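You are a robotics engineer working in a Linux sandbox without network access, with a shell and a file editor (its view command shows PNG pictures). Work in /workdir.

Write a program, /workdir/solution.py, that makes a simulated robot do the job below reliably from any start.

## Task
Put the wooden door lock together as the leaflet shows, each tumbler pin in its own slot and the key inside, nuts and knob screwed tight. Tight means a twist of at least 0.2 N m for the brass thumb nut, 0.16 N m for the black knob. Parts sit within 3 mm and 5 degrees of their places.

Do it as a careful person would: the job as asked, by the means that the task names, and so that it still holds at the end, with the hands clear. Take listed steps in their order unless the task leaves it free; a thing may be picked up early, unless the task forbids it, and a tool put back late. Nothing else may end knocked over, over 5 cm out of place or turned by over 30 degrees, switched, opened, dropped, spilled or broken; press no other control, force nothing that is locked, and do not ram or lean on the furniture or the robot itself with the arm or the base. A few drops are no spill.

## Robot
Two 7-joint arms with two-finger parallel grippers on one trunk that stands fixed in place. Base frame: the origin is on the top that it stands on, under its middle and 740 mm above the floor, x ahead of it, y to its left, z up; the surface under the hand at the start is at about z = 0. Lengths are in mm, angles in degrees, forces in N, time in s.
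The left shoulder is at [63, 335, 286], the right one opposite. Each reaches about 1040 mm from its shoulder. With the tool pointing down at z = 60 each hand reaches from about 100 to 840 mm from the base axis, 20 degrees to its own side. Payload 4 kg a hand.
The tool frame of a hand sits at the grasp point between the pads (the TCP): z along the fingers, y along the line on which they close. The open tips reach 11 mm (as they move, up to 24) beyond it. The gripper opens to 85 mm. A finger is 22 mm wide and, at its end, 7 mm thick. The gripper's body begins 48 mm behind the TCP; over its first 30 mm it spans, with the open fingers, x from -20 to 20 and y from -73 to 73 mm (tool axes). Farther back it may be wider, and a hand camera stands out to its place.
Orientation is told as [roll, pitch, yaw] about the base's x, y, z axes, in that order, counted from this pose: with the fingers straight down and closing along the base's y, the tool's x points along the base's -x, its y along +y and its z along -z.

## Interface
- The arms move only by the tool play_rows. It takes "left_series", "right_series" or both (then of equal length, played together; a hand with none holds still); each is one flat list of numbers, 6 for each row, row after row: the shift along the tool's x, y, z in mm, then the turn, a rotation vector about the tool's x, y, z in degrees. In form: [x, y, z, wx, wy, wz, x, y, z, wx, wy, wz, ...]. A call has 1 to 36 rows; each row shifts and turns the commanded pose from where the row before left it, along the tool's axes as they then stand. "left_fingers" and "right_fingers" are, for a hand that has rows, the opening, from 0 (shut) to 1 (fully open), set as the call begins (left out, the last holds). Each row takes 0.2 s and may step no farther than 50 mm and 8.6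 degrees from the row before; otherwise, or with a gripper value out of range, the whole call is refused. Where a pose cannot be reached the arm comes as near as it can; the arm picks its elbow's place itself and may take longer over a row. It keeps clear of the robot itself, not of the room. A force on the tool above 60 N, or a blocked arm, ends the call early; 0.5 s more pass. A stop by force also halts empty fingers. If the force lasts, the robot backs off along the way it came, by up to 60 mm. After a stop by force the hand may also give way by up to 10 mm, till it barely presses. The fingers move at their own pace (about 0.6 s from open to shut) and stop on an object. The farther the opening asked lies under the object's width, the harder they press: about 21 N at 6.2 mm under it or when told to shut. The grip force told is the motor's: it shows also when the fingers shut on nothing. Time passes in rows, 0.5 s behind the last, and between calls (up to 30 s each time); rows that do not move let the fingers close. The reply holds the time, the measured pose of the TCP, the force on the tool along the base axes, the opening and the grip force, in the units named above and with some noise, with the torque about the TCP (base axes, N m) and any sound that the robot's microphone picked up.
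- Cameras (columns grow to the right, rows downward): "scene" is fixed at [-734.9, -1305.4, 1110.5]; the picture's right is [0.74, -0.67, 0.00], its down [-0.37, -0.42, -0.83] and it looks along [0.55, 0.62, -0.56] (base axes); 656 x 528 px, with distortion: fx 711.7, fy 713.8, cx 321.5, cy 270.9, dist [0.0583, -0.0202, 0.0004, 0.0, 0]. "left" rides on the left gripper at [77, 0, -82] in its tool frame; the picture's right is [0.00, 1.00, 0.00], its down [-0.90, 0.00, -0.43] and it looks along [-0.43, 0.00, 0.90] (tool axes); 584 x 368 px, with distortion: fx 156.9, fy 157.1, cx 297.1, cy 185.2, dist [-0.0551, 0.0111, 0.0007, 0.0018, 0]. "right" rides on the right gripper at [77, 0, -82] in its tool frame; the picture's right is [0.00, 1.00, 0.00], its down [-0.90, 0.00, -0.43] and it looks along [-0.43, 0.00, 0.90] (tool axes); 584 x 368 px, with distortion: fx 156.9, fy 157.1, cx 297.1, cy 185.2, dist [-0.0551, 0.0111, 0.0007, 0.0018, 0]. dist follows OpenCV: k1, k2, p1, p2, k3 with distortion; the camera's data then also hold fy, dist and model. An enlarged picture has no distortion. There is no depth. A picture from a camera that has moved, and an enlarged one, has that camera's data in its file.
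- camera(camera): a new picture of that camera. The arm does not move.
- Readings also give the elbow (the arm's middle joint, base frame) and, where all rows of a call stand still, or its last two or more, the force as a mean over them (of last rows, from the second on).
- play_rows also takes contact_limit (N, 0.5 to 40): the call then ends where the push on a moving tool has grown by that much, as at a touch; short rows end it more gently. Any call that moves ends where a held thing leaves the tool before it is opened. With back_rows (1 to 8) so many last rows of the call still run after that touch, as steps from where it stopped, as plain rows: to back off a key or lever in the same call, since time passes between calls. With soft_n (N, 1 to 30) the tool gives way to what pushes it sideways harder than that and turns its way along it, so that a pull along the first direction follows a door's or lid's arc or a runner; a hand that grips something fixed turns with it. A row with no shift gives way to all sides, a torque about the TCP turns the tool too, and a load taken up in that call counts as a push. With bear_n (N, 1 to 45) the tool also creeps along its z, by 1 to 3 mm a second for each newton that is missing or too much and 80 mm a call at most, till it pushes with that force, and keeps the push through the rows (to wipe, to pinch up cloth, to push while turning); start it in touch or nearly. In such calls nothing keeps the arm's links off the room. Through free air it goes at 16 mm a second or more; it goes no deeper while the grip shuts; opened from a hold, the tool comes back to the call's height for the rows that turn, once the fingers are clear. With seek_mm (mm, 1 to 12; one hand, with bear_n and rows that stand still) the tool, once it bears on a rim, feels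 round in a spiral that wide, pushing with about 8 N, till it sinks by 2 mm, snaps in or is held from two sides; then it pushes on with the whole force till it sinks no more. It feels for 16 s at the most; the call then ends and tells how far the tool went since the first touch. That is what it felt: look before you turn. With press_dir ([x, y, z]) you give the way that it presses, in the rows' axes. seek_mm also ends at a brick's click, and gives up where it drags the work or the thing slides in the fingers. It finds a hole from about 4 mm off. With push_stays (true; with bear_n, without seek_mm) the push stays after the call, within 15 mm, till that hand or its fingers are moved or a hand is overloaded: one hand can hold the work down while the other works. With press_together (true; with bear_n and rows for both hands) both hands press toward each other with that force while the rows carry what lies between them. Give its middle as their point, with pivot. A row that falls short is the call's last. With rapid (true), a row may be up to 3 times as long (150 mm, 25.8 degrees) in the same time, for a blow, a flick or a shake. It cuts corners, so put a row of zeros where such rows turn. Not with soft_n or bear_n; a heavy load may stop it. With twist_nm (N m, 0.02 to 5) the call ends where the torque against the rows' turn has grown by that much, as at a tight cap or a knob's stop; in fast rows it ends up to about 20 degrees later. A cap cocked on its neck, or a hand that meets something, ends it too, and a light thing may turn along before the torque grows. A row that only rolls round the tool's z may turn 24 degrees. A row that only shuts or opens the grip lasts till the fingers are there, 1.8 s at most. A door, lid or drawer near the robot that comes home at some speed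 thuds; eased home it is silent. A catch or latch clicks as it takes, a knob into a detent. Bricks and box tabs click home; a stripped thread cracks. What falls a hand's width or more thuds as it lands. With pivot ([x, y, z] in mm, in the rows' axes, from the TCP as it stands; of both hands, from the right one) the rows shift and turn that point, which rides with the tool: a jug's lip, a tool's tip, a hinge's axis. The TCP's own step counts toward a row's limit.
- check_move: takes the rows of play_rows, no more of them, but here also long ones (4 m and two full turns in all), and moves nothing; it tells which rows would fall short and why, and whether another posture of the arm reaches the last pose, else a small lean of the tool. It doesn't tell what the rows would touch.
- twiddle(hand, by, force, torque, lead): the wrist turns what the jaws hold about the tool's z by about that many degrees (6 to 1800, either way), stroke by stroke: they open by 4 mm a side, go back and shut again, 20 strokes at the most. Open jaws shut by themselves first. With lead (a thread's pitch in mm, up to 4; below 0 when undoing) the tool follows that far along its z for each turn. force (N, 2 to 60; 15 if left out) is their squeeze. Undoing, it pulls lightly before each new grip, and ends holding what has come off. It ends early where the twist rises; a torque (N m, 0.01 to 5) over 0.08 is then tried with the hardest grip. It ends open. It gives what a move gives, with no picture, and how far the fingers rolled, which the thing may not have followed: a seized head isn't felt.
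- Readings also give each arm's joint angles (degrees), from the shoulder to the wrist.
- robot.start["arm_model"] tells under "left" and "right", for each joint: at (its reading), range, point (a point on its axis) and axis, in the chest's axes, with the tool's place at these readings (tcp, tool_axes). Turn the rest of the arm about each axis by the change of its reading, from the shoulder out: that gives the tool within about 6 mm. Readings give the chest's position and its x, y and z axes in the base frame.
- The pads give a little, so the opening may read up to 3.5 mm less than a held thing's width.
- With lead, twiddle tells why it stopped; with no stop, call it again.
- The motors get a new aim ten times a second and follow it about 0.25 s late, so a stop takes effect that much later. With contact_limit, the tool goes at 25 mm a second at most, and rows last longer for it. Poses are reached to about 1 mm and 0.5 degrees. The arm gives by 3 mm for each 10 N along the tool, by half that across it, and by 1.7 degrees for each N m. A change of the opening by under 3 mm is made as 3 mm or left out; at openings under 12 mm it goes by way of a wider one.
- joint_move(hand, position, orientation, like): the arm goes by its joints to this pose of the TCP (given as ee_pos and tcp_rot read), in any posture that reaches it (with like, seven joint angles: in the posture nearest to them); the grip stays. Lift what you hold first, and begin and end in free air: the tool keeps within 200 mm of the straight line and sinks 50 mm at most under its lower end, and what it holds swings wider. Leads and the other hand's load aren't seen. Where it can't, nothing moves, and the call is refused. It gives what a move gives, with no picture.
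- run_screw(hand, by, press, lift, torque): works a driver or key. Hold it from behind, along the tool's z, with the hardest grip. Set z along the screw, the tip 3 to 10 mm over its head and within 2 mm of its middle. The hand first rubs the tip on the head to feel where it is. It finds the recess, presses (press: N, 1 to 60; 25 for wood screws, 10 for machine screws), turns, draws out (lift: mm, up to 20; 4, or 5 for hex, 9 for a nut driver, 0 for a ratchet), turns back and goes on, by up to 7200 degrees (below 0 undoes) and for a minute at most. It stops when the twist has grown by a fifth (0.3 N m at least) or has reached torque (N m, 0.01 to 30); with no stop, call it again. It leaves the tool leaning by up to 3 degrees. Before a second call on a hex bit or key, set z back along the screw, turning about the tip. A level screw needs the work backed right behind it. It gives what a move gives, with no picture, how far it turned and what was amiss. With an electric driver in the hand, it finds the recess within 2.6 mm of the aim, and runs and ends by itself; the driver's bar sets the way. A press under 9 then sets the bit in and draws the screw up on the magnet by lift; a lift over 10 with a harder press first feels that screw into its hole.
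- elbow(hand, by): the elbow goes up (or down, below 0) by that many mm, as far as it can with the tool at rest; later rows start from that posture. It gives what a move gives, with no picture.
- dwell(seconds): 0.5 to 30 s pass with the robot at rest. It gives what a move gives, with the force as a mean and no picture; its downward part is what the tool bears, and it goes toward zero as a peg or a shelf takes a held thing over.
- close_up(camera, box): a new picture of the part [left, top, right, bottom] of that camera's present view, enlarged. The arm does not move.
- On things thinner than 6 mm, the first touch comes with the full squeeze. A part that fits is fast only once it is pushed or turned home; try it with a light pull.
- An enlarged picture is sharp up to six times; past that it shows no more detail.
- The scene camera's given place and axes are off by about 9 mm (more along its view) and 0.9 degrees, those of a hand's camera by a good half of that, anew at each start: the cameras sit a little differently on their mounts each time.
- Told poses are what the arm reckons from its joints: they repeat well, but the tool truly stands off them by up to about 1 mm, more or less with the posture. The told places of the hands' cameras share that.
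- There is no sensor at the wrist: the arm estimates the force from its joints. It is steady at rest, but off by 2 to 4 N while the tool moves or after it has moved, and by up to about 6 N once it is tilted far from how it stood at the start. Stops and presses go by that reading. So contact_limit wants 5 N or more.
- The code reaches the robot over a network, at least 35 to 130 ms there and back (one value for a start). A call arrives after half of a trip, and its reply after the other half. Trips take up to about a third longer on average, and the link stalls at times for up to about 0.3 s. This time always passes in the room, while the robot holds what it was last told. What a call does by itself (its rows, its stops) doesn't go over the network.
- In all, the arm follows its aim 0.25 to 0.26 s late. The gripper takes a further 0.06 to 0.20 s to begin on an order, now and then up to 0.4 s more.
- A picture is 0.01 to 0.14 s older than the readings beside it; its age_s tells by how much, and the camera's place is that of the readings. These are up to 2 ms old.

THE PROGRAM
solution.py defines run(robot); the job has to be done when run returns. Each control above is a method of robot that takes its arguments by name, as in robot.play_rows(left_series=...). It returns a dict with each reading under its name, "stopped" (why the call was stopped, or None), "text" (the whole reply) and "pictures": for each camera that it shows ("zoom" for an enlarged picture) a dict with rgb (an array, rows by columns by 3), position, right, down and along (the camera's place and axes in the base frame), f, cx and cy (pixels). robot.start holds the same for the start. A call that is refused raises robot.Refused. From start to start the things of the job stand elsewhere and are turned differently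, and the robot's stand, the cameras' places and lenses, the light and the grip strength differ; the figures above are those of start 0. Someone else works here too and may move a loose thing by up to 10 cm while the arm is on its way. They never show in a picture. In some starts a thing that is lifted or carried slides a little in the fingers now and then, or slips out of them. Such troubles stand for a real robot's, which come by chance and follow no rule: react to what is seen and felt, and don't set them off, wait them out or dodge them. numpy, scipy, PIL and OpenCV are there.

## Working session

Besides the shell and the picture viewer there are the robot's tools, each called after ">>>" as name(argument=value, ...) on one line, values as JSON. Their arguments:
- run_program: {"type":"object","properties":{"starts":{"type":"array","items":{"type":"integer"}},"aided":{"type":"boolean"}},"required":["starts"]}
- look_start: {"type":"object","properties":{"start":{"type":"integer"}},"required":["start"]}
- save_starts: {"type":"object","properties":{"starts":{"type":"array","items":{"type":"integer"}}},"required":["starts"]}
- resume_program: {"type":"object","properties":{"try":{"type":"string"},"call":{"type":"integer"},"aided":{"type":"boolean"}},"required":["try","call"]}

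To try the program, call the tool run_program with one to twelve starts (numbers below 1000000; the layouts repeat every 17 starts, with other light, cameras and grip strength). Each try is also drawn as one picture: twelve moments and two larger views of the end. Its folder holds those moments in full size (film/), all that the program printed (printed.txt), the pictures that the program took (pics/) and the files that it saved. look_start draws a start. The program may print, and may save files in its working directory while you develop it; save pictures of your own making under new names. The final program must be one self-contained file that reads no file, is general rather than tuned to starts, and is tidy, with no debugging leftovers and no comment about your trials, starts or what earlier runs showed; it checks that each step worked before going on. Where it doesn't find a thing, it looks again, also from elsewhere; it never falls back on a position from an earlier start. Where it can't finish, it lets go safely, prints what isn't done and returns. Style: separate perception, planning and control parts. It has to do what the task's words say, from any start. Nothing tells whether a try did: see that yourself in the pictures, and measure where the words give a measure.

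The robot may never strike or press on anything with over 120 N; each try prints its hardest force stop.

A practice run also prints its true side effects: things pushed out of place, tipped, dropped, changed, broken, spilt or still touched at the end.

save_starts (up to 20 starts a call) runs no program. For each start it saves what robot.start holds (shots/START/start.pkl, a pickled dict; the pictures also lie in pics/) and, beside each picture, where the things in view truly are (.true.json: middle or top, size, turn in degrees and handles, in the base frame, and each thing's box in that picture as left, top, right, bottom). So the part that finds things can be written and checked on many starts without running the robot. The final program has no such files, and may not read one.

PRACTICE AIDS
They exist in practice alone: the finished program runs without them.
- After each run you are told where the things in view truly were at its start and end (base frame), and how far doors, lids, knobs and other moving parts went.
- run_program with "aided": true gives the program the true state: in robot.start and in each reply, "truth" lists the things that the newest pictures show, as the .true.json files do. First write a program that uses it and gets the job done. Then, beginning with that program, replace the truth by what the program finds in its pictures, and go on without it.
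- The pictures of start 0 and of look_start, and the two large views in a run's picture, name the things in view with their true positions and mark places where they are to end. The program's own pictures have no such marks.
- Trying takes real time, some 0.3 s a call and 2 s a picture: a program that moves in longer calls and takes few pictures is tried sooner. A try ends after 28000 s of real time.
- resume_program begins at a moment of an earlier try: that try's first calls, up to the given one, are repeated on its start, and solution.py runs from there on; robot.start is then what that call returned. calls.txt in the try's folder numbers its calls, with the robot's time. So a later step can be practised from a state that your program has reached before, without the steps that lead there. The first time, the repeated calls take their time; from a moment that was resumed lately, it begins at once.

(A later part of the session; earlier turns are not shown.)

```bash
cd /workdir; sed -n 318,393p src/a_models.py; sed -n 1,200p src/b_perception.py
```

```text
    pinches = [pinch(Y, (-7, 7), (-38, 38), (0, 11.8))]
    pinches += [pinch(axis, (-7, 7), y, z) for y, z in blocks for axis in (X, Z)]
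    landings = rests[:3] + rests_of(shape, spin(X, 40), spin(X, -40), on_head)[1:]
    return Kind(f"{colour} pin", shape, grips, (0,), tint, rests, landings, pinches)


def round_kind(name, shape, floor, tint):
    *_, radius, low, high = shape.drums[shape.drums[:, 2].argmax()]
    rests = rests_of(shape, spin(Y, 90), spin(Y, 180))
    pinches = [Pinch(Y, 2 * radius, grid([0], [0], spaced(low, high, 0.5))),
               pinch(Z, (-7, 7), (-7, 7), (0, shape.high[2]))]
    return Kind(name, shape, [Grip(0, 0, (0,), 2 * radius, floor)], ROUND, tint, rests, rests, pinches)


KINDS = {kind.name: kind for kind in (
    board_kind(((0.33, 0.21, 0.17), (0.35, 0.1, 0.12))),
    bar_kind(((-0.06, 0.19, 0.01), (0.35, 0.12, 0.16))),
    key_kind(((0.64, 0.03, 0.15), (0.45, 0.12, 0.14))),
    pin_kind("yellow", ((0.6, 0.07, 0.6), (0.45, 0.17, 0.33))),
    pin_kind("red", ((-0.18, 0.54, 0.0), (0.5, 0.26, 0.2))),
    pin_kind("cream", ((0.75, -0.05, 0.04), (0.45, 0.14, 0.16))),
    pin_kind("black", ((-0.25, -0.04, -0.13), (0.55, 0.1, 0.14))),
    round_kind("nut", NUT, 2.5, ((0.5, 0.0, 0.55), (0.8, 0.24, 0.6))),
    round_kind("knob", KNOB, 14.0, ((-0.2, -0.04, -0.13), (0.5, 0.1, 0.15))))}
SEATS = [Seat(KINDS["bar"], shift(15, -30, 23.2), 49, None, 2),
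         *(Seat(KINDS[f"{colour} pin"], shift(30 * i - 45, 14.6, 23.2), 47, None, 3) for i, colour in enumerate(HEADS)),
         Seat(KINDS["key"], shift(-49, 12.3, 35.5), 49, None, 4),
         Seat(KINDS["front board"], shift(0, 0, 49), 72.5, None, 5),
         *(Seat(KINDS["nut"], shift(x, y, 61), 72.5, Thread(1.0, 0.26), 6) for x, y in STUDS),
         Seat(KINDS["knob"], shift(145, -30, 46.6), 58.5, Thread(1.0, 0.22), 7)]
STEPS = {seat.kind.name: seat.step for seat in SEATS}

SHEET = Shape(boxes=[(-210, 210, 2, 297, -1.5, 0)], step=6.0)
LEAFLET = Shape(boxes=[(-212, 212, 0, 299, -150, 1)])
LEAFLET_LEAN = spin(X, 62)
LEAFLET_DEPTH = 205.0
TRUNK = [(Shape(boxes=[(-112, 78, -33, 33, 85, 120)],
                drums=[(15, 0, 48, 0, 90), (60, 330, 50, 0, 335), (60, -330, 50, 0, 335)]), np.eye(4)),
         (Shape(drums=[(0, 0, 22, 0, 900)]), shift(10, 0, 110) @ spin(Y, -15.5))]
CAMERA_CASE = Shape(boxes=[(45, 103, -25, 25, -125, -74)])


def finger_reach(opening):
    """How far the fingertips stand beyond the tool's point at this opening."""
    return float(np.interp(opening, (14, 30, 45, 60, 85), (24.0, 23.6, 21.9, 18.9, 11.1)))


class Part:
    """One part of the kit, with its pose if that is known, its seat if it is in one, and where it was last sought."""

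    def __init__(self, kind):
        self.kind = kind
        self.pose = self.seat = self.lost_at = None


@functools.lru_cache(maxsize=None)
def hand_shape(opening):
    """Fingers, knuckles, body and camera of a hand, in the tool's frame."""
    gap, tip = opening / 2, finger_reach(opening)
    finger = [(11, gap, gap + 7.2, tip - 38, tip), (11, gap, gap + 12, tip - 38, tip - 6),
              (11, gap, gap + 13.8, tip - 38, tip - 10), (14, gap + 2, gap + 22, tip - 50, tip - 33),
              (18, min(gap, 24), gap / 2 + 44, -56, tip - 46), (20, 8, gap / 3 + 60, -85, -52)]
    boxes = [(-half, half, *sorted((side * y0, side * y1)), z0, z1)
             for half, y0, y1, z0, z1 in finger for side in (1, -1)]
    boxes += [(-30, 30, -42, 42, -90, -56), (-55, 45, -45, 45, -175, -80), (45, 88, -46, 46, -178, -148)]
    return Shape(boxes=boxes, step=2.0)


@functools.lru_cache(maxsize=None)
def hand_outline(opening):
    """The hand with a margin round it, within which its own edges could be taken for a part's."""
    boxes = hand_shape(opening).boxes.copy()
    inner = np.abs(boxes[:, 1]).argmin(1)
    for box, side in zip(boxes[:10], inner):
        box[1, side] = np.sign(box[1].sum()) * min(abs(box[1, side]), opening / 2)
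    return Shape(boxes=boxes + (-1.6, 1.6))


# ======================================================================================
# Perception
# ======================================================================================

Sighting = namedtuple("Sighting", "pose support")
RESTING = (30, 30, 0.7, 0.3, 0.3, 30)
UNMOVED = (0.7, 1, 0.3, 0.3, 0.3, 0.5)
SLID = (3, 1, 1.5, 0.4, 4, 0.6)
FIXED = (2, 2, 0.7, 0.15, 0.15, 0.4)
THREADED = (0.7, 0.7, 3, 0.2, 0.2, 0.2)
UNBOUND = (30, 30, 30, 10, 10, 30)
BEYOND_DOUBT, CLEAR, SURE, FAIR, LIKELY, DOUBTFUL, FAINT = 0.85, 0.76, 0.6, 0.52, 0.45, 0.33, 0.2


class Lens:
    """A pinhole camera's inner data, with OpenCV's distortion where it is told."""

    def __init__(self, data):
        self.focal = np.array([data["f"], data.get("fy", data["f"])], float)
        self.centre = np.array([data["cx"], data["cy"]], float)
        self.dist = data.get("dist")
        self.size = np.array(data["rgb"].shape[1::-1])

    def project(self, local):
        flat = local[..., :2] / np.maximum(local[..., 2:], 1.0)
        if self.dist is not None:
            k1, k2, p1, p2, k3 = self.dist
            x, y = flat[..., 0], flat[..., 1]
            r2 = x * x + y * y
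            bulge = 1 + r2 * (k1 + r2 * (k2 + r2 * k3))
            flat = np.stack([x * bulge + 2 * p1 * x * y + p2 * (r2 + 2 * x * x),
                             y * bulge + p1 * (r2 + 2 * y * y) + 2 * p2 * x * y], -1)
        return self.centre + self.focal * flat


def told_eye(data):
    """The camera's pose as a picture's data tell it."""
    eye = shift(*data["position"])
    eye[:3, :3] = Rotation.from_matrix(np.array([data["right"], data["down"], data["along"]]).T).as_matrix()
    return eye


class Camera:
    """A hand's camera: its full view's lens and its place on the tool, as told and as measured."""

    def __init__(self, data, tool):
        self.lens = Lens(data)
        self.told_mount = inv(tool) @ told_eye(data)
        self.mount = self.told_mount

    def box_around(self, tool, points):
        """The part of the full view that holds the points, with the view's own proportions."""
        pixels = self.lens.project(carry(inv(tool @ self.mount), points))
        low, high = (np.clip(edge, 0, self.lens.size) for edge in (pixels.min(0), pixels.max(0)))
        size = self.lens.size * np.clip(((high - low + 6) / self.lens.size).max(), 1 / 6, 1)
        corner = np.clip((low + high - size) / 2, 0, self.lens.size - size)
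        return [int(round(v)) for v in (*corner, *(corner + size))]


class View:
    """What a hand's camera has in sight with the tool at a pose and the fingers so far open."""

    def __init__(self, camera, tool, opening):
        self.camera, self.lens, self.tool, self.hand = camera, camera.lens, tool, hand_outline(round(opening))
        self.opening = opening  #DBG

    @property
    def eye(self):
        return self.tool @ self.camera.mount

    def project(self, points):
        return self.lens.project(carry(inv(self.eye), points))

    def scale(self, point):
        """Pixels to the millimetre at this point."""
        return self.lens.focal[0] / max(carry(inv(self.eye), point)[2], 30.0)

    def shows(self, points, covers=()):
        """Which points lie in the frame, hidden neither by the hand nor by the (shape, pose) covers."""
        local = carry(inv(self.eye), points)
        pixels = self.lens.project(local)
        shown = (local[:, 2] > 20) & (pixels > 3).all(1) & (pixels < self.lens.size - 4).all(1)
        for shape, pose in ((self.hand, self.tool), *covers):
            back = inv(pose)
            shown[shown] = ~shape.hides(carry(back, place_of(self.eye)), carry(back, points[shown]))
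        return shown


class Picture(View):
    """A picture of such a view. Its own data give the tool's turn more finely than the readings do."""

    def __init__(self, data, camera, tool_place, opening):
        super().__init__(camera, told_eye(data) @ inv(camera.told_mount), opening)
        self.tool[:3, 3] = tool_place
        self.lens, self.rgb = Lens(data), data["rgb"]
        self.tone = cv2.GaussianBlur(16 * np.sqrt(self.rgb.astype(np.float32) + 10), (0, 0), 0.7)


def sample(image, pixels, how=cv2.INTER_LINEAR):
    """An image's values at a table of pixel positions."""
    pixels = pixels.astype(np.float32)
    return cv2.remap(image, pixels[..., 0], pixels[..., 1], how, borderMode=cv2.BORDER_REPLICATE)


def match_edges(shape, pose, picture, reach, covers, frame):
    """Seek each visible edge of a shape within `reach` to either side of where it should be.

    For each edge point this gives how far off an edge was found (mm), how strong that is, how that
    offset changes with a twist of the shape in `frame`, and the size of a pixel there."""
    points, directions = shape.edges_from(carry(inv(pose), place_of(picture.eye)))
    points, directions = carry(pose, points), directions @ pose[:3, :3].T
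    shown = picture.shows(points, covers)
    for cover, cover_pose in covers:
        shown[shown] = cover.distance(carry(inv(cover_pose), points[shown])) > 1.5
    points, directions = points[shown], directions[shown]
    pixels = picture.project(points)
    slopes = np.stack([picture.project(points + 0.1 * axis) - pixels for axis in (X, Y, Z)], 2) / 0.1
    along = np.einsum("nij,nj->ni", slopes, directions)
    clear = norm(along, axis=1) > 0.3 * norm(slopes, axis=(1, 2)) / np.sqrt(2)
    if clear.sum() < 4:
        return np.zeros((0, 9))
    points, pixels, slopes, along = points[clear], pixels[clear], slopes[clear], along[clear]
    along /= norm(along, axis=1, keepdims=True)
    across = along[:, ::-1] * (1, -1)
    pull = np.einsum("ni,nij->nj", across, slopes)
    scale = norm(pull, axis=1)
    limit = np.maximum(reach * scale, 1.6)
    steps = np.arange(-np.ceil(limit.max()) - 1.5, np.ceil(limit.max()) + 1.6, 0.5)
    line = pixels[:, None] + steps[:, None] * across[:, None]
    profile = sum(sample(picture.tone, line + k * along[:, None], cv2.INTER_CUBIC) for k in (-1.5, 0, 1.5)) / 3
    rise = norm(profile[:, 2:] - profile[:, :-2], axis=2)
    before, here, after, steps = rise[:, :-2], rise[:, 1:-1], rise[:, 2:], steps[2:-2]
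    peak = (here >= before) & (here > after) & (np.abs(steps) <= limit[:, None])
    merit = peak * np.minimum(here, 25) * np.exp(-(steps / limit[:, None]) ** 2)
    best = np.arange(len(points)), merit.argmax(1)
    bend = np.minimum(before[best] - 2 * here[best] + after[best], -1e-6)
    offset = steps[best[1]] + 0.25 * np.clip((before[best] - after[best]) / bend, -1, 1)
    pull = pull / scale[:, None] @ frame[:3, :3]
    turn = np.radians(np.cross(carry(inv(frame), points), pull))
    return np.c_[offset / scale, here[best] * peak[best], 1 / scale, pull, turn]


def fit(shape, guess, pictures, spread, reaches=(3, 2, 1, 0.6), covers=(), frame=None):
    """Move a shape from a guessed pose till its edges lie on those of the pictures.

    `spread` tells how far the guess may be off along and about the axes of `frame`. The support
    is the share of the shape's visible edges that the pictures then show."""
    frame = guess if frame is None else frame
    prior, twist, pose = np.diag(1 / np.square(spread, dtype=float)), np.zeros(6), guess
    for reach in (*reaches, reaches[-1]):
        found = np.concatenate([match_edges(shape, pose, p, reach, covers, frame) for p in pictures])
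        if len(found) < 12:
            return Sighting(guess, 0.0)
        offset, strength, pixel, slopes = found[:, 0], found[:, 1], found[:, 2], found[:, 3:]
        noise = np.maximum(0.15, 0.4 * pixel)
        trust = np.clip((strength - 1.5) / 8, 0, 1) / (2 * noise) ** 2
        step = np.zeros(6)
        for width in (0.6, 0.4, 0.25, 0.25):
            weight = trust / (1 + ((offset - slopes @ step) / np.maximum(noise, width * reach)) ** 2) ** 2
            normal = slopes.T * weight
            step = np.linalg.solve(normal @ slopes + prior, normal @ offset - prior @ twist)
        twist += step
        pose = frame @ from_twist(twist) @ inv(frame) @ guess
        close = np.abs(offset - slopes @ step) < np.maximum(0.45, 0.8 * pixel)
    return Sighting(pose, support_of(close * np.clip((strength - 1.5) / 3, 0, 1), slopes[:, :3]))


def support_of(shown, normals):
    """How well edges bear a pose out: from the share that is shown, over all and in the weakest direction."""
    share, slack = shown.mean(), 3 * np.eye(3)
    weakest = eigh(normals.T * shown @ normals + share * slack, normals.T @ normals + slack, eigvals_only=True)[0]
    return float(np.sqrt(share * max(weakest, 0)))


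def best_of(sightings):
    return max(filter(None, sightings), key=lambda sighting: sighting.support, default=Sighting(None, 0.0))


def best_at_rest(kind, sightings):
    """The best of the sightings that have the part on the bench in one of its ways to rest."""
    return best_of(seen for seen in sightings if on_bench(kind, seen.pose))


def distinct(sightings, mm, degrees):
    """Of sightings in order of support, those that are worth a closer look and don't repeat a better one."""
    kept = []
    for seen in sightings:
        if seen.support > FAINT and not any(alike(seen.pose, other.pose, mm, degrees) for other in kept):
            kept.append(seen)
    return kept


def colour_of(tone):
    """Log brightness, red over green and green over blue."""
    red, green, blue = np.moveaxis(2 * np.log(np.maximum(tone, 1.0)), -1, 0)
    return np.stack([green, red - green, green - blue], -1)
```

```bash
cd /workdir; sed -n 200,395p src/b_perception.py
```

```text
def tint_misfit(colour, tint):
    """How far a colour, counted from the bench's, is from a tint; 1 is the rim of what is usual."""
    return np.abs((colour - tint[0]) / tint[1]).max(-1)


def top_edges(shape, rest):
    """The upper edges of a shape at rest: their heights, and their places and outward normals as complex numbers."""
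    up = rest[2, :3]
    points, directions = shape.edges_from(1e5 * up)
    top = (np.abs(directions @ up) < 0.8) & (shape.distance(points + 3 * up) > 0.2)
    keep = np.flatnonzero(top)[::max(1, top.sum() // 70)]
    points, directions = carry(rest, points[keep]), directions[keep] @ rest[:3, :3].T
    spots, normals = points @ (1, 1j, 0), np.exp(1j * np.angle(directions @ (1j, -1, 0)))
    return points[:, 2], spots, np.where(((spots - spots.mean()) / normals).real < 0, -normals, normals)


class PlanView:
    """Pictures redrawn from straight above on a grid, for any height of the things in them."""

    def __init__(self, pictures, frame, low, high, cell, covers=()):
        self.pictures, self.frame, self.covers = pictures, frame, list(covers)
        self.low, self.cell = np.asarray(low, float), cell
        axes = [np.arange(a, b, cell) for a, b in zip(low, high)]
        self.size = tuple(len(axis) for axis in axes)
        self.places = carry(frame, grid(*axes, [0.0]))
        self.layers, self.bench = {}, {}
        for picture in pictures:
            bare = self.places[::7][picture.shows(self.places[::7], covers)]
            if len(bare) > 20:
                tones = sample(picture.tone, picture.project(bare)[None, :30000])[0]
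                self.bench[picture] = np.median(colour_of(tones), 0)

    def layer(self, height):
        """The edges, as complex numbers with twice their normal's angle, and the colours at a height."""
        if height not in self.layers:
            points = self.places + height * Z
            edges, colours = np.zeros(self.size, np.complex64), np.zeros((*self.size, 3), np.float32)
            total = np.full(self.size, 1e-9, np.float32)
            for picture, bench in self.bench.items():
                shown = cv2.erode(np.uint8(picture.shows(points, self.covers).reshape(self.size)), np.ones((3, 3)))
                if not shown.any():
                    continue
                blur = 0.4 * self.cell * picture.scale(points[shown.ravel() > 0].mean(0))
                pixels = picture.project(points).reshape(*self.size, 2)
                tone = sample(cv2.GaussianBlur(picture.tone, (0, 0), blur), pixels)
                dx, dy = (cv2.Scharr(tone, -1, j, 1 - j) / 32 for j in (0, 1))
                edge = ((dx + 1j * dy) ** 2).sum(2) / ((dx * dx + dy * dy).sum(2) + 60)
                ray = points - place_of(picture.eye)
                weight = shown * (np.abs(ray[:, 2]) / norm(ray, axis=1)).reshape(self.size) ** 8
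                edges, total = edges + weight * edge, total + weight
                colours = colours + weight[..., None] * (colour_of(tone) - bench)
            self.layers[height] = ((edges / total).astype(np.complex64), colours / total[..., None], total > 2e-9)
        return self.layers[height]

    def search(self, shape, rest, count, allowed, turns=360):
        """The likeliest poses of a shape that lies as in `rest`, but turned, and shifted to an allowed cell.

        Its four sides are scored apart, so that one strong edge counts for less than a faint outline."""
        heights, spots, normals = top_edges(shape, rest)
        heights, level = np.unique(np.round(heights / 3) * 3, return_inverse=True)
        sides = np.round(np.angle(normals) / (np.pi / 2)) % 4 == np.arange(4)[:, None]
        sizes, reach = np.maximum(sides.sum(1), 1), np.abs(spots).max() / self.cell
        pad = int(reach) + 2
        stack = np.pad([self.layer(height)[0] for height in heights], ((0, 0), (pad, pad), (pad, pad)))
        rows, columns = np.nonzero(allowed)
        starts = (rows + pad) * stack.shape[2] + columns + pad
        yaws = np.arange(0, max(turns, 1), 360 / np.ceil(4 * reach if turns else 1))
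        scores = np.zeros((len(yaws), len(starts)), np.float32)
        for score, turn in zip(scores, np.exp(1j * np.radians(yaws))):
            at = np.round(spots * turn / self.cell)
            offsets = ((level * stack.shape[1] + at.real) * stack.shape[2] + at.imag).astype(int)
            weights = (sides / sizes[:, None] * np.conj(normals * turn) ** 2).astype(np.complex64)
            means = np.einsum("ij,jk->ik", weights, stack.take(offsets[:, None] + starts)).real
            score[:] = np.exp(np.average(np.log(np.maximum(means, 0) + 0.02), 0, np.sqrt(sizes)))
        leads = []
        while len(leads) < count and scores.size and scores.max() > 0.035:
            yaw, cell = np.unravel_index(scores.argmax(), scores.shape)
            place = self.low + self.cell * np.array([rows[cell], columns[cell]])
            leads.append(Sighting(self.frame @ shift(*place) @ spin(Z, yaws[yaw]) @ rest, scores.max()))
            near = np.hypot(rows - rows[cell], columns - columns[cell]) * self.cell < max(10, shape.radius / 8)
            scores[np.ix_(np.abs(wrap(yaws - yaws[yaw])) < 20, near)] = 0
        return leads


class Relief:
    """Where a kind of part may be around a place, from pictures taken at several stands.

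    Space is cut into cells. A cell's evidence is high where the stands agree on a surface that no known
    thing accounts for, and where they all see the part's colour in front of another one.
    Poses come in bulk here, as arrays of rotations and of the places of the part's middle."""

    LEVEL = 30.0
    QUARTER_TURNS = np.float32(Rotation.create_group("O").as_matrix())

    def __init__(self, kind, stands, place, half, known):
        plans = [PlanView(pictures, shift(*place[:2]), (-half, -half), (half, half), 2.0) for pictures in stands]
        self.shape, self.eyes = kind.shape, [place_of(pictures[0].eye) for pictures in stands]
        self.layers = [plan.layer(self.LEVEL) for plan in plans]
        self.low, self.cell = np.r_[place[:2] - half, -6.0], np.array([2.0, 2.0, 3.0])
        self.size = np.array([*plans[0].size, 40])
        axes = [low + cell * np.arange(size) for low, cell, size in zip(self.low, self.cell, self.size)]
        tints = [self.tints(kind, plan, eye, known) for plan, eye in zip(plans, self.eyes)]
        votes = np.stack([sum(self.seen_at(height, *pair) for pair in zip(self.eyes, tints)) for height in axes[2]], 2)
        tinted, stark = (votes[..., i] / (votes[..., 2] + 0.25) for i in (0, 1))
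        match, gap = np.stack([self.agreement(height) for height in axes[2]], 2), self.gaps(axes, known)
        foremost = np.clip(1 - (match.max(2, keepdims=True) - match) / 0.25, 0, 1)
        weight = np.clip(gap / 6 - 0.2, 0.1, 1) * foremost * (0.3 + 0.7 * tinted ** 2)
        evidence = match * np.where(match > 0, weight, 0.3) + 0.7 * stark ** 3 * (gap > 0)
        self.evidence = gaussian_filter(np.pad(evidence[1:-1, 1:-1, 1:-1], 1), 1.0)
        self.filled = np.float32((gap < -2.5) | (axes[2] == axes[2][-1]))
        self.edges = {blur: [(1 + blur) * np.pad(gaussian_filter(edges, blur)[1:-1, 1:-1], 1)
                             for edges, _, _ in self.layers] for blur in (0.5, 1.5)}

    def tints(self, kind, plan, eye, known):
        """Maps for one stand: of the kind's tint, of that tint where it differs from what is behind, and of sight."""
        _, colours, shown = plan.layer(self.LEVEL)
        ground = eye + (plan.places + self.LEVEL * Z - eye) * eye[2] / (eye[2] - self.LEVEL)
        things = [(piece, pose) for shape, pose in known for piece in ((PLATE, CASE) if shape is LOCK else (shape,))]
        things.sort(key=lambda thing: carry(thing[1], thing[0].corners)[:, 2].min())
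        behind, oddness = np.zeros(len(ground), int), np.zeros(shown.shape)
        for number, (shape, pose) in enumerate(things, 1):
            behind[shape.hides(carry(inv(pose), eye), carry(inv(pose), ground))] = number
        for number in np.unique(behind[shown.ravel()]):
            area = shown & (behind.reshape(shown.shape) == number)
            low, high = np.percentile(colours[area], (15, 85), axis=0)
            oddness[area] = tint_misfit(colours[area], ((low + high) / 2, (high - low) / 2 + (0.08, 0.02, 0.02)))
        tinted = np.clip(1.8 - tint_misfit(colours, kind.tint), 0, 1) * shown
        return np.stack([tinted, tinted * np.clip(oddness - 0.8, 0, 1), shown], 2)

    def seen_at(self, height, eye, image):
        """A stand's map redrawn as though all that it shows were at this height."""
        scale = (eye[2] - self.LEVEL) / (eye[2] - height)
        warp = np.c_[scale * np.eye(2), (1 - scale) * ((eye - self.low) / self.cell)[1::-1]]
        flags = cv2.INTER_LINEAR | cv2.WARP_INVERSE_MAP
        return cv2.warpAffine(np.float32(image), warp, image.shape[1::-1], flags=flags)

    def gaps(self, axes, known):
        """How far each cell is from the bench and from the known things close to it."""
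        gap = np.tile(np.float32(axes[2]), (*self.size[:2], 1))
        for shape, pose in known:
            block = tuple(slice(*np.searchsorted(axis, (ends.min() - 8, ends.max() + 8)))
                          for axis, ends in zip(axes, carry(pose, shape.corners).T))
            cells = grid(*(axis[span] for axis, span in zip(axes, block)))
            gap[block] = np.minimum(gap[block], shape.distance(carry(inv(pose), cells)).reshape(gap[block].shape))
        return gap

    def agreement(self, height):
        """How alike the stands' pictures are in their detail, when all they show is taken to be at this height."""
        def nearby(image):
            return cv2.GaussianBlur(image.sum(2), (0, 0), 1.3)

        details = []
        for eye, (_, colours, shown) in zip(self.eyes, self.layers):
            colours, shown = self.seen_at(height, eye, colours), self.seen_at(height, eye, shown)
            details.append((colours - cv2.GaussianBlur(colours, (0, 0), 1.5), cv2.erode(shown, np.ones((7, 7)))))
        pairs = [(2 * nearby(a * b) / (nearby(a * a + b * b) + 3e-4) - 0.3, shown_a * shown_b)
                 for (a, shown_a), (b, shown_b) in itertools.combinations(details, 2)]
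        return sum(match * shown for match, shown in pairs) / (1 + sum(shown for _, shown in pairs))

    def bulk(self, turns, places):
        """How much evidence lies on the part's upper faces, less its share that is sunk into known things."""
        points, normals = self.shape.facets
        cells = (turns @ points + np.float32(places - self.low)[..., None]) / np.float32(self.cell[:, None]) + 0.5
        cells = np.ravel_multi_index(tuple(np.int32(cells).swapaxes(0, 1)), self.size, "clip")
        upward = np.maximum(turns[:, 2] @ normals, 0)
        return (upward * self.evidence.take(cells) - 0.3 * self.filled.take(cells)).mean(1)

    def outline(self, turns, places, blur):
        """How well the part's edges lie on those that each stand shows."""
        (sides, dashes), scores = self.shape.aspects, []
        for eye, edges in zip(self.eyes, self.edges[blur]):
            rays = np.float32(places - eye)
            rays = turns @ dashes[(np.einsum("ni,nij->nj", -rays, turns) @ sides).argmax(1)] + rays[..., None]
            flat = rays[:, :2] / rays[:, 2:] * np.float32((self.LEVEL - eye[2]) / self.cell[0])
            starts, ends = np.split(flat, 2, axis=2)
            cells = np.int32(starts + np.float32((eye - self.low) / self.cell + 0.5)[:2, None])
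            found = edges.take(np.ravel_multi_index(tuple(cells.swapaxes(0, 1)), edges.shape, "clip"))
            x, y = (ends - starts).swapaxes(0, 1)
            scores.append(((found.real * (y * y - x * x) - 2 * found.imag * x * y) / (x * x + y * y + 1e-6)).mean(1))
        return np.mean(scores, 0)

    def scores(self, turns, places, blur=None):
        """The poses' worth: by their bulk alone, or with their outlines against edges that are so much blurred."""
        lots = [(turns[i:i + 1500], places[i:i + 1500]) for i in range(0, len(turns), 1500)]
        bulk = np.concatenate([self.bulk(*lot) for lot in lots])
        if blur is None:
            return bulk
        return np.maximum(bulk, 1e-4) ** 0.35 * np.concatenate([self.outline(*lot, blur) for lot in lots])

    def scattered(self, count):
        """Chance poses that each lay an upper face of the part on some evidence."""
        points, normals = self.shape.facets
        turns = np.float32(Rotation.random(3 * count).as_matrix())
        turns = turns[np.ptp(turns[:, 2] @ self.shape.corners.T, axis=1) < 115][:count]
        odds = np.maximum(gaussian_filter(self.evidence, (3, 3, 0)), 1e-9).ravel().astype(float) ** 3
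```

```bash
cd /workdir; sed -n 1,345p src/e_job.py
```

```text
# ======================================================================================
# The job
# ======================================================================================

class Workshop:
    """What is known of the bench, and how the arms get about in it."""

    def __init__(self, robot):
        self.link = Link(robot)
        _LINK[:] = [self.link]  #DBG
        self.arms = {side: Arm(self.link, side) for side in ("left", "right")}
        self.parts = [Part(seat.kind) for kind in KINDS.values() for seat in SEATS if seat.kind is kind]
        self.lock = self.leaflet = None
        self.parks, self.bench, self.misses = {}, [], []

    def other(self, arm):
        return next(other for other in self.arms.values() if other is not arm)

    def bodies(self, but=None):
        """The lock and the parts whose places are known."""
        parts = [(part.kind.shape, part.pose) for part in self.parts if part.pose is not None and part is not but]
        return [(LOCK, self.lock)] + parts

    def fixtures(self):
        """The leaflet and the wall behind it."""
        if self.leaflet is None:
            return []
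        wall = carry(inv(self.lock), place_of(self.leaflet))[1] + LEAFLET_DEPTH
        return [(LEAFLET, self.leaflet), (Shape(boxes=[(-3e3, 3e3, wall, 3e3, 0, 3e3)]), self.lock)]

    def covers(self, but=None):
        """All that may hide something from a camera."""
        return self.bodies(but) + self.fixtures() + TRUNK

    def room(self, arm, but=None, parked=True):
        """An arm's room, with the other arm parked, or else as it stands."""
        other = self.other(arm)
        body = other.kinematics.body(self.parks[other] if parked else other.joints)
        return Room(arm.kinematics, self.bodies(but) + self.fixtures(), body, self.misses)

    def loose(self):
        """The parts that aren't in yet and whose places are known."""
        return [part for part in self.parts if part.pose is not None and not part.seat]

    def neighbours(self, part):
        """The loose parts that lie close to one."""
        return [other for other in self.loose()
                if other is not part and is_near(part.kind, part.pose, other.kind.shape, other.pose)]

    def is_threaded(self, kind, pose):
        return any(on_stud(seat, pose, self.lock) for seat in SEATS if seat.kind is kind)

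    def in_the_way(self, seat):
        """The parts to be taken off before a seat is filled, the topmost first: strays, and those of later steps."""
        def rank(part):
            return STEPS[part.kind.name], carry(part.pose, part.kind.shape.middle)[2]

        strays = [part for part in self.loose()
                  if not on_bench(part.kind, part.pose) and not self.is_threaded(part.kind, part.pose)]
        later = [part for part in self.parts if part.seat and part.seat.step > seat.step]
        return sorted(strays + later, key=rank, reverse=True)

    def note_place(self, part, pose):
        part.pose = shift(*place_of(pose)) if self.is_threaded(part.kind, pose) else settled(part.kind, pose)
        if on_bench(part.kind, part.pose):
            self.bench.append(carry(part.pose, part.kind.shape.corners)[:, :2])

    def put_in(self, part, seat):
        part.pose, part.seat = self.lock @ seat.pose, seat

    def free_places(self, part, landing):
        """Poses on bare bench where a part could be set down as in `landing`: roomy ones near the lock first.

        The bench is known to reach to all that stands on it, and to be bare as far as the kit lies."""
        feet = [arm.kinematics.shoulder for arm in self.arms.values()] + list(carry(self.lock, LOCK.corners))
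        feet += [] if self.leaflet is None else list(carry(self.leaflet, [(-210, 0, 0), (210, 0, 0)]))
        bench, things, places = Delaunay(np.concatenate(self.bench + [np.array(feet)[:, :2]])), self.covers(part), []
        spots = grid(np.arange(-560, 421 - part.kind.shape.radius, 35), np.arange(-250, 271, 35), [0])
        spots = carry(self.lock, sorted(spots, key=norm))
        yaws = [0] if part.kind.turns == ROUND and lean(landing) < 25 else range(0, 360, 45)
        for spot, yaw in itertools.product(spots[bench.find_simplex(spots[:, :2]) >= 0], yaws):
            pose = shift(*spot) @ spin(Z, heading(self.lock) + yaw) @ landing
            points = carry(pose, part.kind.shape.skin)
            if (bench.find_simplex(points[:, :2]) >= 0).all() and (gap := clearance(points, things, 70, -np.inf)) >= 20:
                places.append((gap // 35, pose))
        return [pose for _, pose in sorted(places, key=lambda place: -place[0])]

    def travel(self, arm, joints, tool=None, load=None):
        """Take the arm to a posture along a clear way. `tool` is the exact pose to end in."""
        if tool is not None:
            joints = arm.kinematics.follow(joints, tool)
        for _ in range(3):
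            for way in Router(self.room(arm, parked=False), arm.joints, joints, arm.opening, load).ways():
                stops = [(stop, None) for stop in way[:-1]] + [(way[-1], tool)]
                if len(way) > 2: note("  way", len(way))  #DBG
                reached = len(list(itertools.takewhile(lambda stop: arm.swing_to(*stop), stops)))
                if reached == len(stops):
                    return
                if reached:
                    break
        raise Setback(f"the {arm.side} arm finds no clear way")

    def is_parked(self, arm):
        return np.abs(arm.joints - self.parks[arm])[:6].max() < 8

    def park(self, arm):
        if not self.is_parked(arm):
            self.travel(arm, np.r_[self.parks[arm][:6], np.clip(arm.joints[6], -100, 100)])

    def send(self, arm, joints, tool=None):
        """Get the other arm out of the way, and this one to a posture."""
        self.park(self.other(arm))
        self.travel(arm, joints, tool)


class Scout:
    """Takes the cameras about to find the lock and its parts."""

    SURVEYS = ((0, 0, 0), (-110, -70, 0), (110, 70, 0))
    REAR = -40.0

    def __init__(self, shop):
        self.shop, self.arm = shop, None

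    def get_bearings(self):
        """Find the lock and the leaflet roughly, and choose where each arm is out of the way."""
        shop = self.shop
        for _ in range(4):
            pictures = [arm.picture() for arm in shop.arms.values()]
            rough = [find_lock([picture]) for picture in pictures]
            seen = best_of(find_lock([arm.picture(surroundings(LOCK, seen.pose, 40))])
                           for arm, seen in zip(shop.arms.values(), rough) if seen.support)
            note("lock", seen.support and show(seen.pose), seen.support)  #DBG
            if seen.support > LIKELY:
                shop.lock = levelled(seen.pose)
                shop.leaflet = find_leaflet(pictures, shop.lock)
            if shop.leaflet is not None:
                break
            for arm in shop.arms.values():
                arm.move(lifted(arm.aim @ spin(Z, -np.sign(arm.joints[6] * arm.kinematics.sign) * 60), 25))
        if shop.lock is None:
            raise Setback("the lock's base is nowhere to be seen")
        for arm in shop.arms.values():
            shop.parks[arm] = shop.room(arm, parked=False).parking(carry(shop.lock, LOCK.corners))

    def calibrate(self, arm):
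        """Measure where the camera sits on the hand, by looking at the lock from several sides."""
        shop, views, middle = self.shop, [], carry(self.shop.lock, LOCK.middle)
        wrists = np.sign(arm.joints[6]) * np.array([135, 45, -45, -135, -90, 0, 90])
        for wrist, (distance, aside) in zip(wrists, itertools.cycle(((290, 90), (240, -90), (290, -90), (240, 90)))):
            self.take_stand(middle, distance, [arm], lambda joints, _: abs(joints[6] - wrist) / 3, aside)
            picture = arm.picture(surroundings(LOCK, shop.lock))
            seen = find_lock([picture])
            seen = fit(LOCK, seen.pose, [picture], UNBOUND) if seen.support else seen
            note("view", seen.support)  #DBG
            if seen.support > SURE:
                views.append((picture, seen.pose))
            if len(views) == 4:
                break
        if len(views) < 2:
            raise Setback(f"the {arm.side} camera can't make out the lock")
        arm.camera.mount, shop.lock = solve_mount(arm.camera, views)
        note("MOUNT", show(inv(arm.camera.told_mount) @ arm.camera.mount), show(shop.lock))  #DBG

    def stands(self, target, distance, arms, dislike=lambda joints, eye: 0.0, aside=0.0):
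        """Where a camera sees the target from, as (cost, arm, posture)."""
        return [(cost + 6 * self.shop.is_parked(arm), arm, joints) for arm in arms
                for cost, joints in self.shop.room(arm).viewpoints(target, distance, arm.joints, dislike, aside)]

    def take_stand(self, target, distance, arms=None, *wishes):
        """Bring a camera to where it sees the target. Its arm is then the scout's arm."""
        options = self.stands(target, distance, arms or self.shop.arms.values(), *wishes)
        if not options:
            raise Setback("no camera gets a view of the place")
        _, self.arm, joints = min(options, key=lambda option: option[0])
        self.shop.send(self.arm, joints)
        self.arm.open_wide()

    def look_over(self, spots, half, distance):
        """Close-ups of squares of the bench around the spots."""
        pictures, spots, arms = [], list(spots), self.shop.arms.values()
        square = grid([-half, 0, half], [-half, 0, half], [0]) @ self.shop.lock[:3, :3].T
        while options := [(*option, i) for i, spot in enumerate(spots) for option in self.stands(spot, distance, arms)]:
            _, arm, joints, i = min(options, key=lambda option: option[0])
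            self.shop.send(arm, joints)
            arm.open_wide()
            view = View(arm.camera, arm.tool, arm.opening)
            seen = [k for k, spot in enumerate(spots) if k == i or (
                norm(spot[:2] - view.eye[:2, 3]) < 0.75 * distance and view.shows(spot + 0.9 * square).all())]
            pictures += [arm.picture(spots[k] + square) for k in seen]
            spots = [spot for k, spot in enumerate(spots) if k not in seen]
        return pictures

    def survey(self, offset=SURVEYS[0], first=False):
        """Look over the whole bench for the parts whose places aren't known. At first they are all upright."""
        shop = self.shop
        pictures = self.look_over(carry(shop.lock, grid([-560, -280, 0, 290], [-110, 180], [0]) + offset), 175, 400)
        if first and shop.leaflet is not None:
            shop.leaflet = sight_leaflet(shop.leaflet, pictures)
        plan = PlanView(pictures, shop.lock, (-720, -300), (470, 400), 2.0, shop.covers())
        keep("stock", pictures, lock=shop.lock, leaflet=shop.leaflet, low=(-720, -300), high=(470, 400))  #DBG
        for part in shop.parts if first else ():
            seen = best_of(find_parts(part.kind, plan, shop.bodies(), [UPRIGHT], 10))
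            note("stock", part.kind.name, seen.support and show(seen.pose), seen.support)  #DBG
            if seen.support > SURE:
                shop.note_place(part, seen.pose)
        for part in [part for part in shop.parts if part.pose is None]:
            leads = find_parts(part.kind, plan, shop.bodies(), part.kind.rests[:1 if first else None], 20)
            for lead in distinct([lead for lead in leads if lead.pose[0, 3] > self.REAR], 60, 180)[:4]:
                if part.pose is None:
                    self.hunt(part, place_of(lead.pose), reach=70, distance=220, least=LIKELY)

    def scan(self, arm, part, place, reach):
        """A plan of close-ups that would show a part within reach of a place, from where the arm stands."""
        radius, centre = part.kind.shape.radius, shift(*place[:2])
        half, view = reach + radius, View(arm.camera, arm.tool, arm.opening)
        count = int(np.ceil(half / max(110, 2 * radius)))
        steps = (2 * np.arange(count) + 1 - count) * half / count
        tile = grid([-1, 0, 1], [-1, 0, 1], [0, 0.3]) * (half / count + 10)
        tiles = [carry(centre, tile + offset) for offset in grid(steps, steps, [0])]
        pictures = [arm.picture(tile[view.shows(tile)]) for tile in tiles if view.shows(tile).sum() > 5]
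        keep("wide", pictures, kind=part.kind.name, place=place, reach=reach, others=[(s.boxes, s.drums, p) for s, p in self.shop.covers(part)])  #DBG
        cell = 1.5 if radius < 30 else 2.0
        return PlanView(pictures, centre, (-half, -half), (half, half), cell, self.shop.covers(part))

    def search_bench(self, arm, part, plan):
        """Sightings of a part in close-ups of the spots where a plan seems to show it on the bench."""
        kind, sightings = part.kind, []
        for lead in distinct(find_parts(kind, plan, self.shop.bodies(part), kind.rests, 4), 5, 25)[:4]:
            picture = arm.picture(surroundings(kind.shape, lead.pose, 20))
            seen = sight_loose(kind, lead.pose, picture, plan.covers)
            match = tint_match(kind, seen.pose, picture, bench_colour([plan]))
            sightings.append(Sighting(seen.pose, seen.support * match))
            note("lead", kind.name, show(lead.pose), lead.support, "->", show(seen.pose), seen.support, sightings[-1].support)  #DBG
            keep("lead", [picture], kind=kind.name, guess=lead.pose, pose=seen.pose)  #DBG
            if best_at_rest(kind, sightings).support > CLEAR:
                break
        return sightings

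    def search_jointly(self, part, plans, leads, place, reach):
        """The best sighting of a part that may lie on other things, in the plans from several stands and a close-up."""
        kind, covers, stands, sightings = part.kind, plans[0].covers, [plan.pictures for plan in plans], []
        for lead in distinct(find_anyhow(kind, stands, place, reach + kind.shape.radius, covers, leads), 5, 25)[:3]:
            picture = self.arm.picture(surroundings(kind.shape, lead.pose, 15))
            seen = sight_jointly(kind, lead.pose, [picture, *itertools.chain(*stands[:-1])], covers)
            match = tint_match(kind, seen.pose, picture, bench_colour(plans))
            sightings.append(Sighting(seen.pose, seen.support * (0.6 + 0.4 * match)))
            note("perch", kind.name, show(lead.pose), lead.support, "->", show(seen.pose), seen.support, match)  #DBG
            keep("perch", [picture], kind=kind.name, guess=lead.pose, pose=seen.pose)  #DBG
            if sightings[-1].support > BEYOND_DOUBT:
                break
        return best_of(sightings)

    def search_round(self, part, hint, place, reach, distance, least=0.0):
        """The best sighting of a part at a hinted pose or around a place, from up to three sides.

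        One side will do for a part that is clearly as hinted or on the bench, or if no lead has the `least` support."""
        def nearness(_, eye):
            return sum(max(0.0, 110 - norm((eye - place_of(plan.pictures[0].eye))[:2])) / 3 for plan in plans)

        plans, leads = [], []
        for _ in range(3):
            with contextlib.suppress(Setback):
                self.take_stand(place * (1, 1, 0), distance, None, nearness)
                if hint is not None:
                    leads.append(self.glance(self.arm, part, hint))
                    if leads[-1].support > CLEAR and same_lie(part.kind.shape, hint, leads[-1].pose):
                        return leads[-1]
                if (plan := self.scan(self.arm, part, place, reach)).bench:
                    plans.append(plan)
                    leads += self.search_bench(self.arm, part, plan)
            if best_at_rest(part.kind, leads).support > CLEAR or best_of(leads).support < least:
                return best_at_rest(part.kind, leads)
        if len(plans) < 2:
            return best_at_rest(part.kind, leads)
        return self.search_jointly(part, plans, [lead.pose for lead in leads], place, reach)

    def hunt(self, part, place, reach=170, distance=280, least=0.0):
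        """Look for a part around a place, and once more from closer by where that leaves a doubt."""
        hint, part.pose = part.pose, None
        seen = self.search_round(part, hint, place, reach, distance, least)
        if max(least, DOUBTFUL) < seen.support < (SURE + CLEAR) / 2:
            place = carry(seen.pose, part.kind.shape.middle)
            seen = best_of([seen, self.search_round(part, seen.pose, place, 50, 220)])
        note("HUNT", part.kind.name, seen.support and show(seen.pose @ shift(*part.kind.shape.middle)), seen.support, true_of(part.kind, place if seen.pose is None else place_of(seen.pose)))  #DBG
        if seen.support > SURE or (seen.support > FAIR and on_bench(part.kind, seen.pose)):
            self.shop.note_place(part, seen.pose)

    def recover(self, part, place):
        """Look for a part that has got away near a place, and at the loose ones that it may have pushed."""
        if part.pose is None or part.lost_at is None:
            part.lost_at = place
        self.hunt(part, place)
        for other in self.shop.neighbours(part) if part.pose is not None else ():
            with contextlib.suppress(Setback):
                self.check_resting(self.arm, other)

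    def find(self, seat):
        """The parts that could go in a seat and whose places are known, after as many looks as that takes."""
        def known():
            return [part for part in self.shop.loose() if part.kind is seat.kind]

        part = next(part for part in self.shop.parts if part.kind is seat.kind and not part.seat)
        for offset, place in zip(self.SURVEYS, (place_of(self.shop.lock), part.lost_at, None)):
            if not known():
                self.survey(offset)
            if not known() and place is not None:
                self.hunt(part, place, reach=220, distance=330)
        if not known():
            raise Setback(f"the {seat.kind.name} is nowhere to be seen")
        return known()

    def glance(self, arm, part, pose):
        """The sighting of a loose part in a close-up of where it should be."""
        picture = arm.picture(surroundings(part.kind.shape, pose))
        seen = sight_loose(part.kind, pose, picture, self.shop.covers(part))
        note("resting", part.kind.name, show(inv(pose) @ seen.pose), seen.support)  #DBG
        keep("resting", [picture], kind=part.kind.name, guess=pose, pose=seen.pose)  #DBG
        return seen

    def check_resting(self, arm, part):
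        """Look at a part that the hand is about to take, and for it if it isn't as it was."""
        known = part.pose
        plain, least = (CLEAR, FAIR) if on_bench(part.kind, known) else (SURE, LIKELY)
        seen = self.glance(arm, part, known)
        if seen.support < plain:
            other = best_at_rest(part.kind, self.search_bench(arm, part, self.scan(arm, part, place_of(known), 110)))
            seen = other if other.support > max(FAIR, seen.support + 0.05) else seen
        if seen.support < least:
            raise Setback(f"the {part.kind.name} isn't where it was")
        self.shop.note_place(part, seen.pose)

    def check_held(self, arm, part, held, covers=()):
        """Look at the part in the hand. Gives its pose in the tool's frame."""
        shape = part.kind.shape
        near = shape.skin[norm(carry(held, shape.skin), axis=1) < 110]
        picture = arm.picture(carry(arm.tool @ held, grid(*zip(near.min(0) - 8, near.max(0) + 8))))
        seen = sight_held(part.kind, picture.tool @ held, [picture], covers)
        note("held", part.kind.name, show(shift(0, 0, -18) @ inv(picture.tool) @ seen.pose @ inv(held) @ shift(0, 0, 18)), seen.support, arm.opening)  #DBG
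        keep("held", [picture], kind=part.kind.name, guess=picture.tool @ held, pose=seen.pose)  #DBG
        if seen.support < LIKELY:
            raise Setback(f"the {part.kind.name} can't be made out in the hand")
        return inv(picture.tool) @ seen.pose
```

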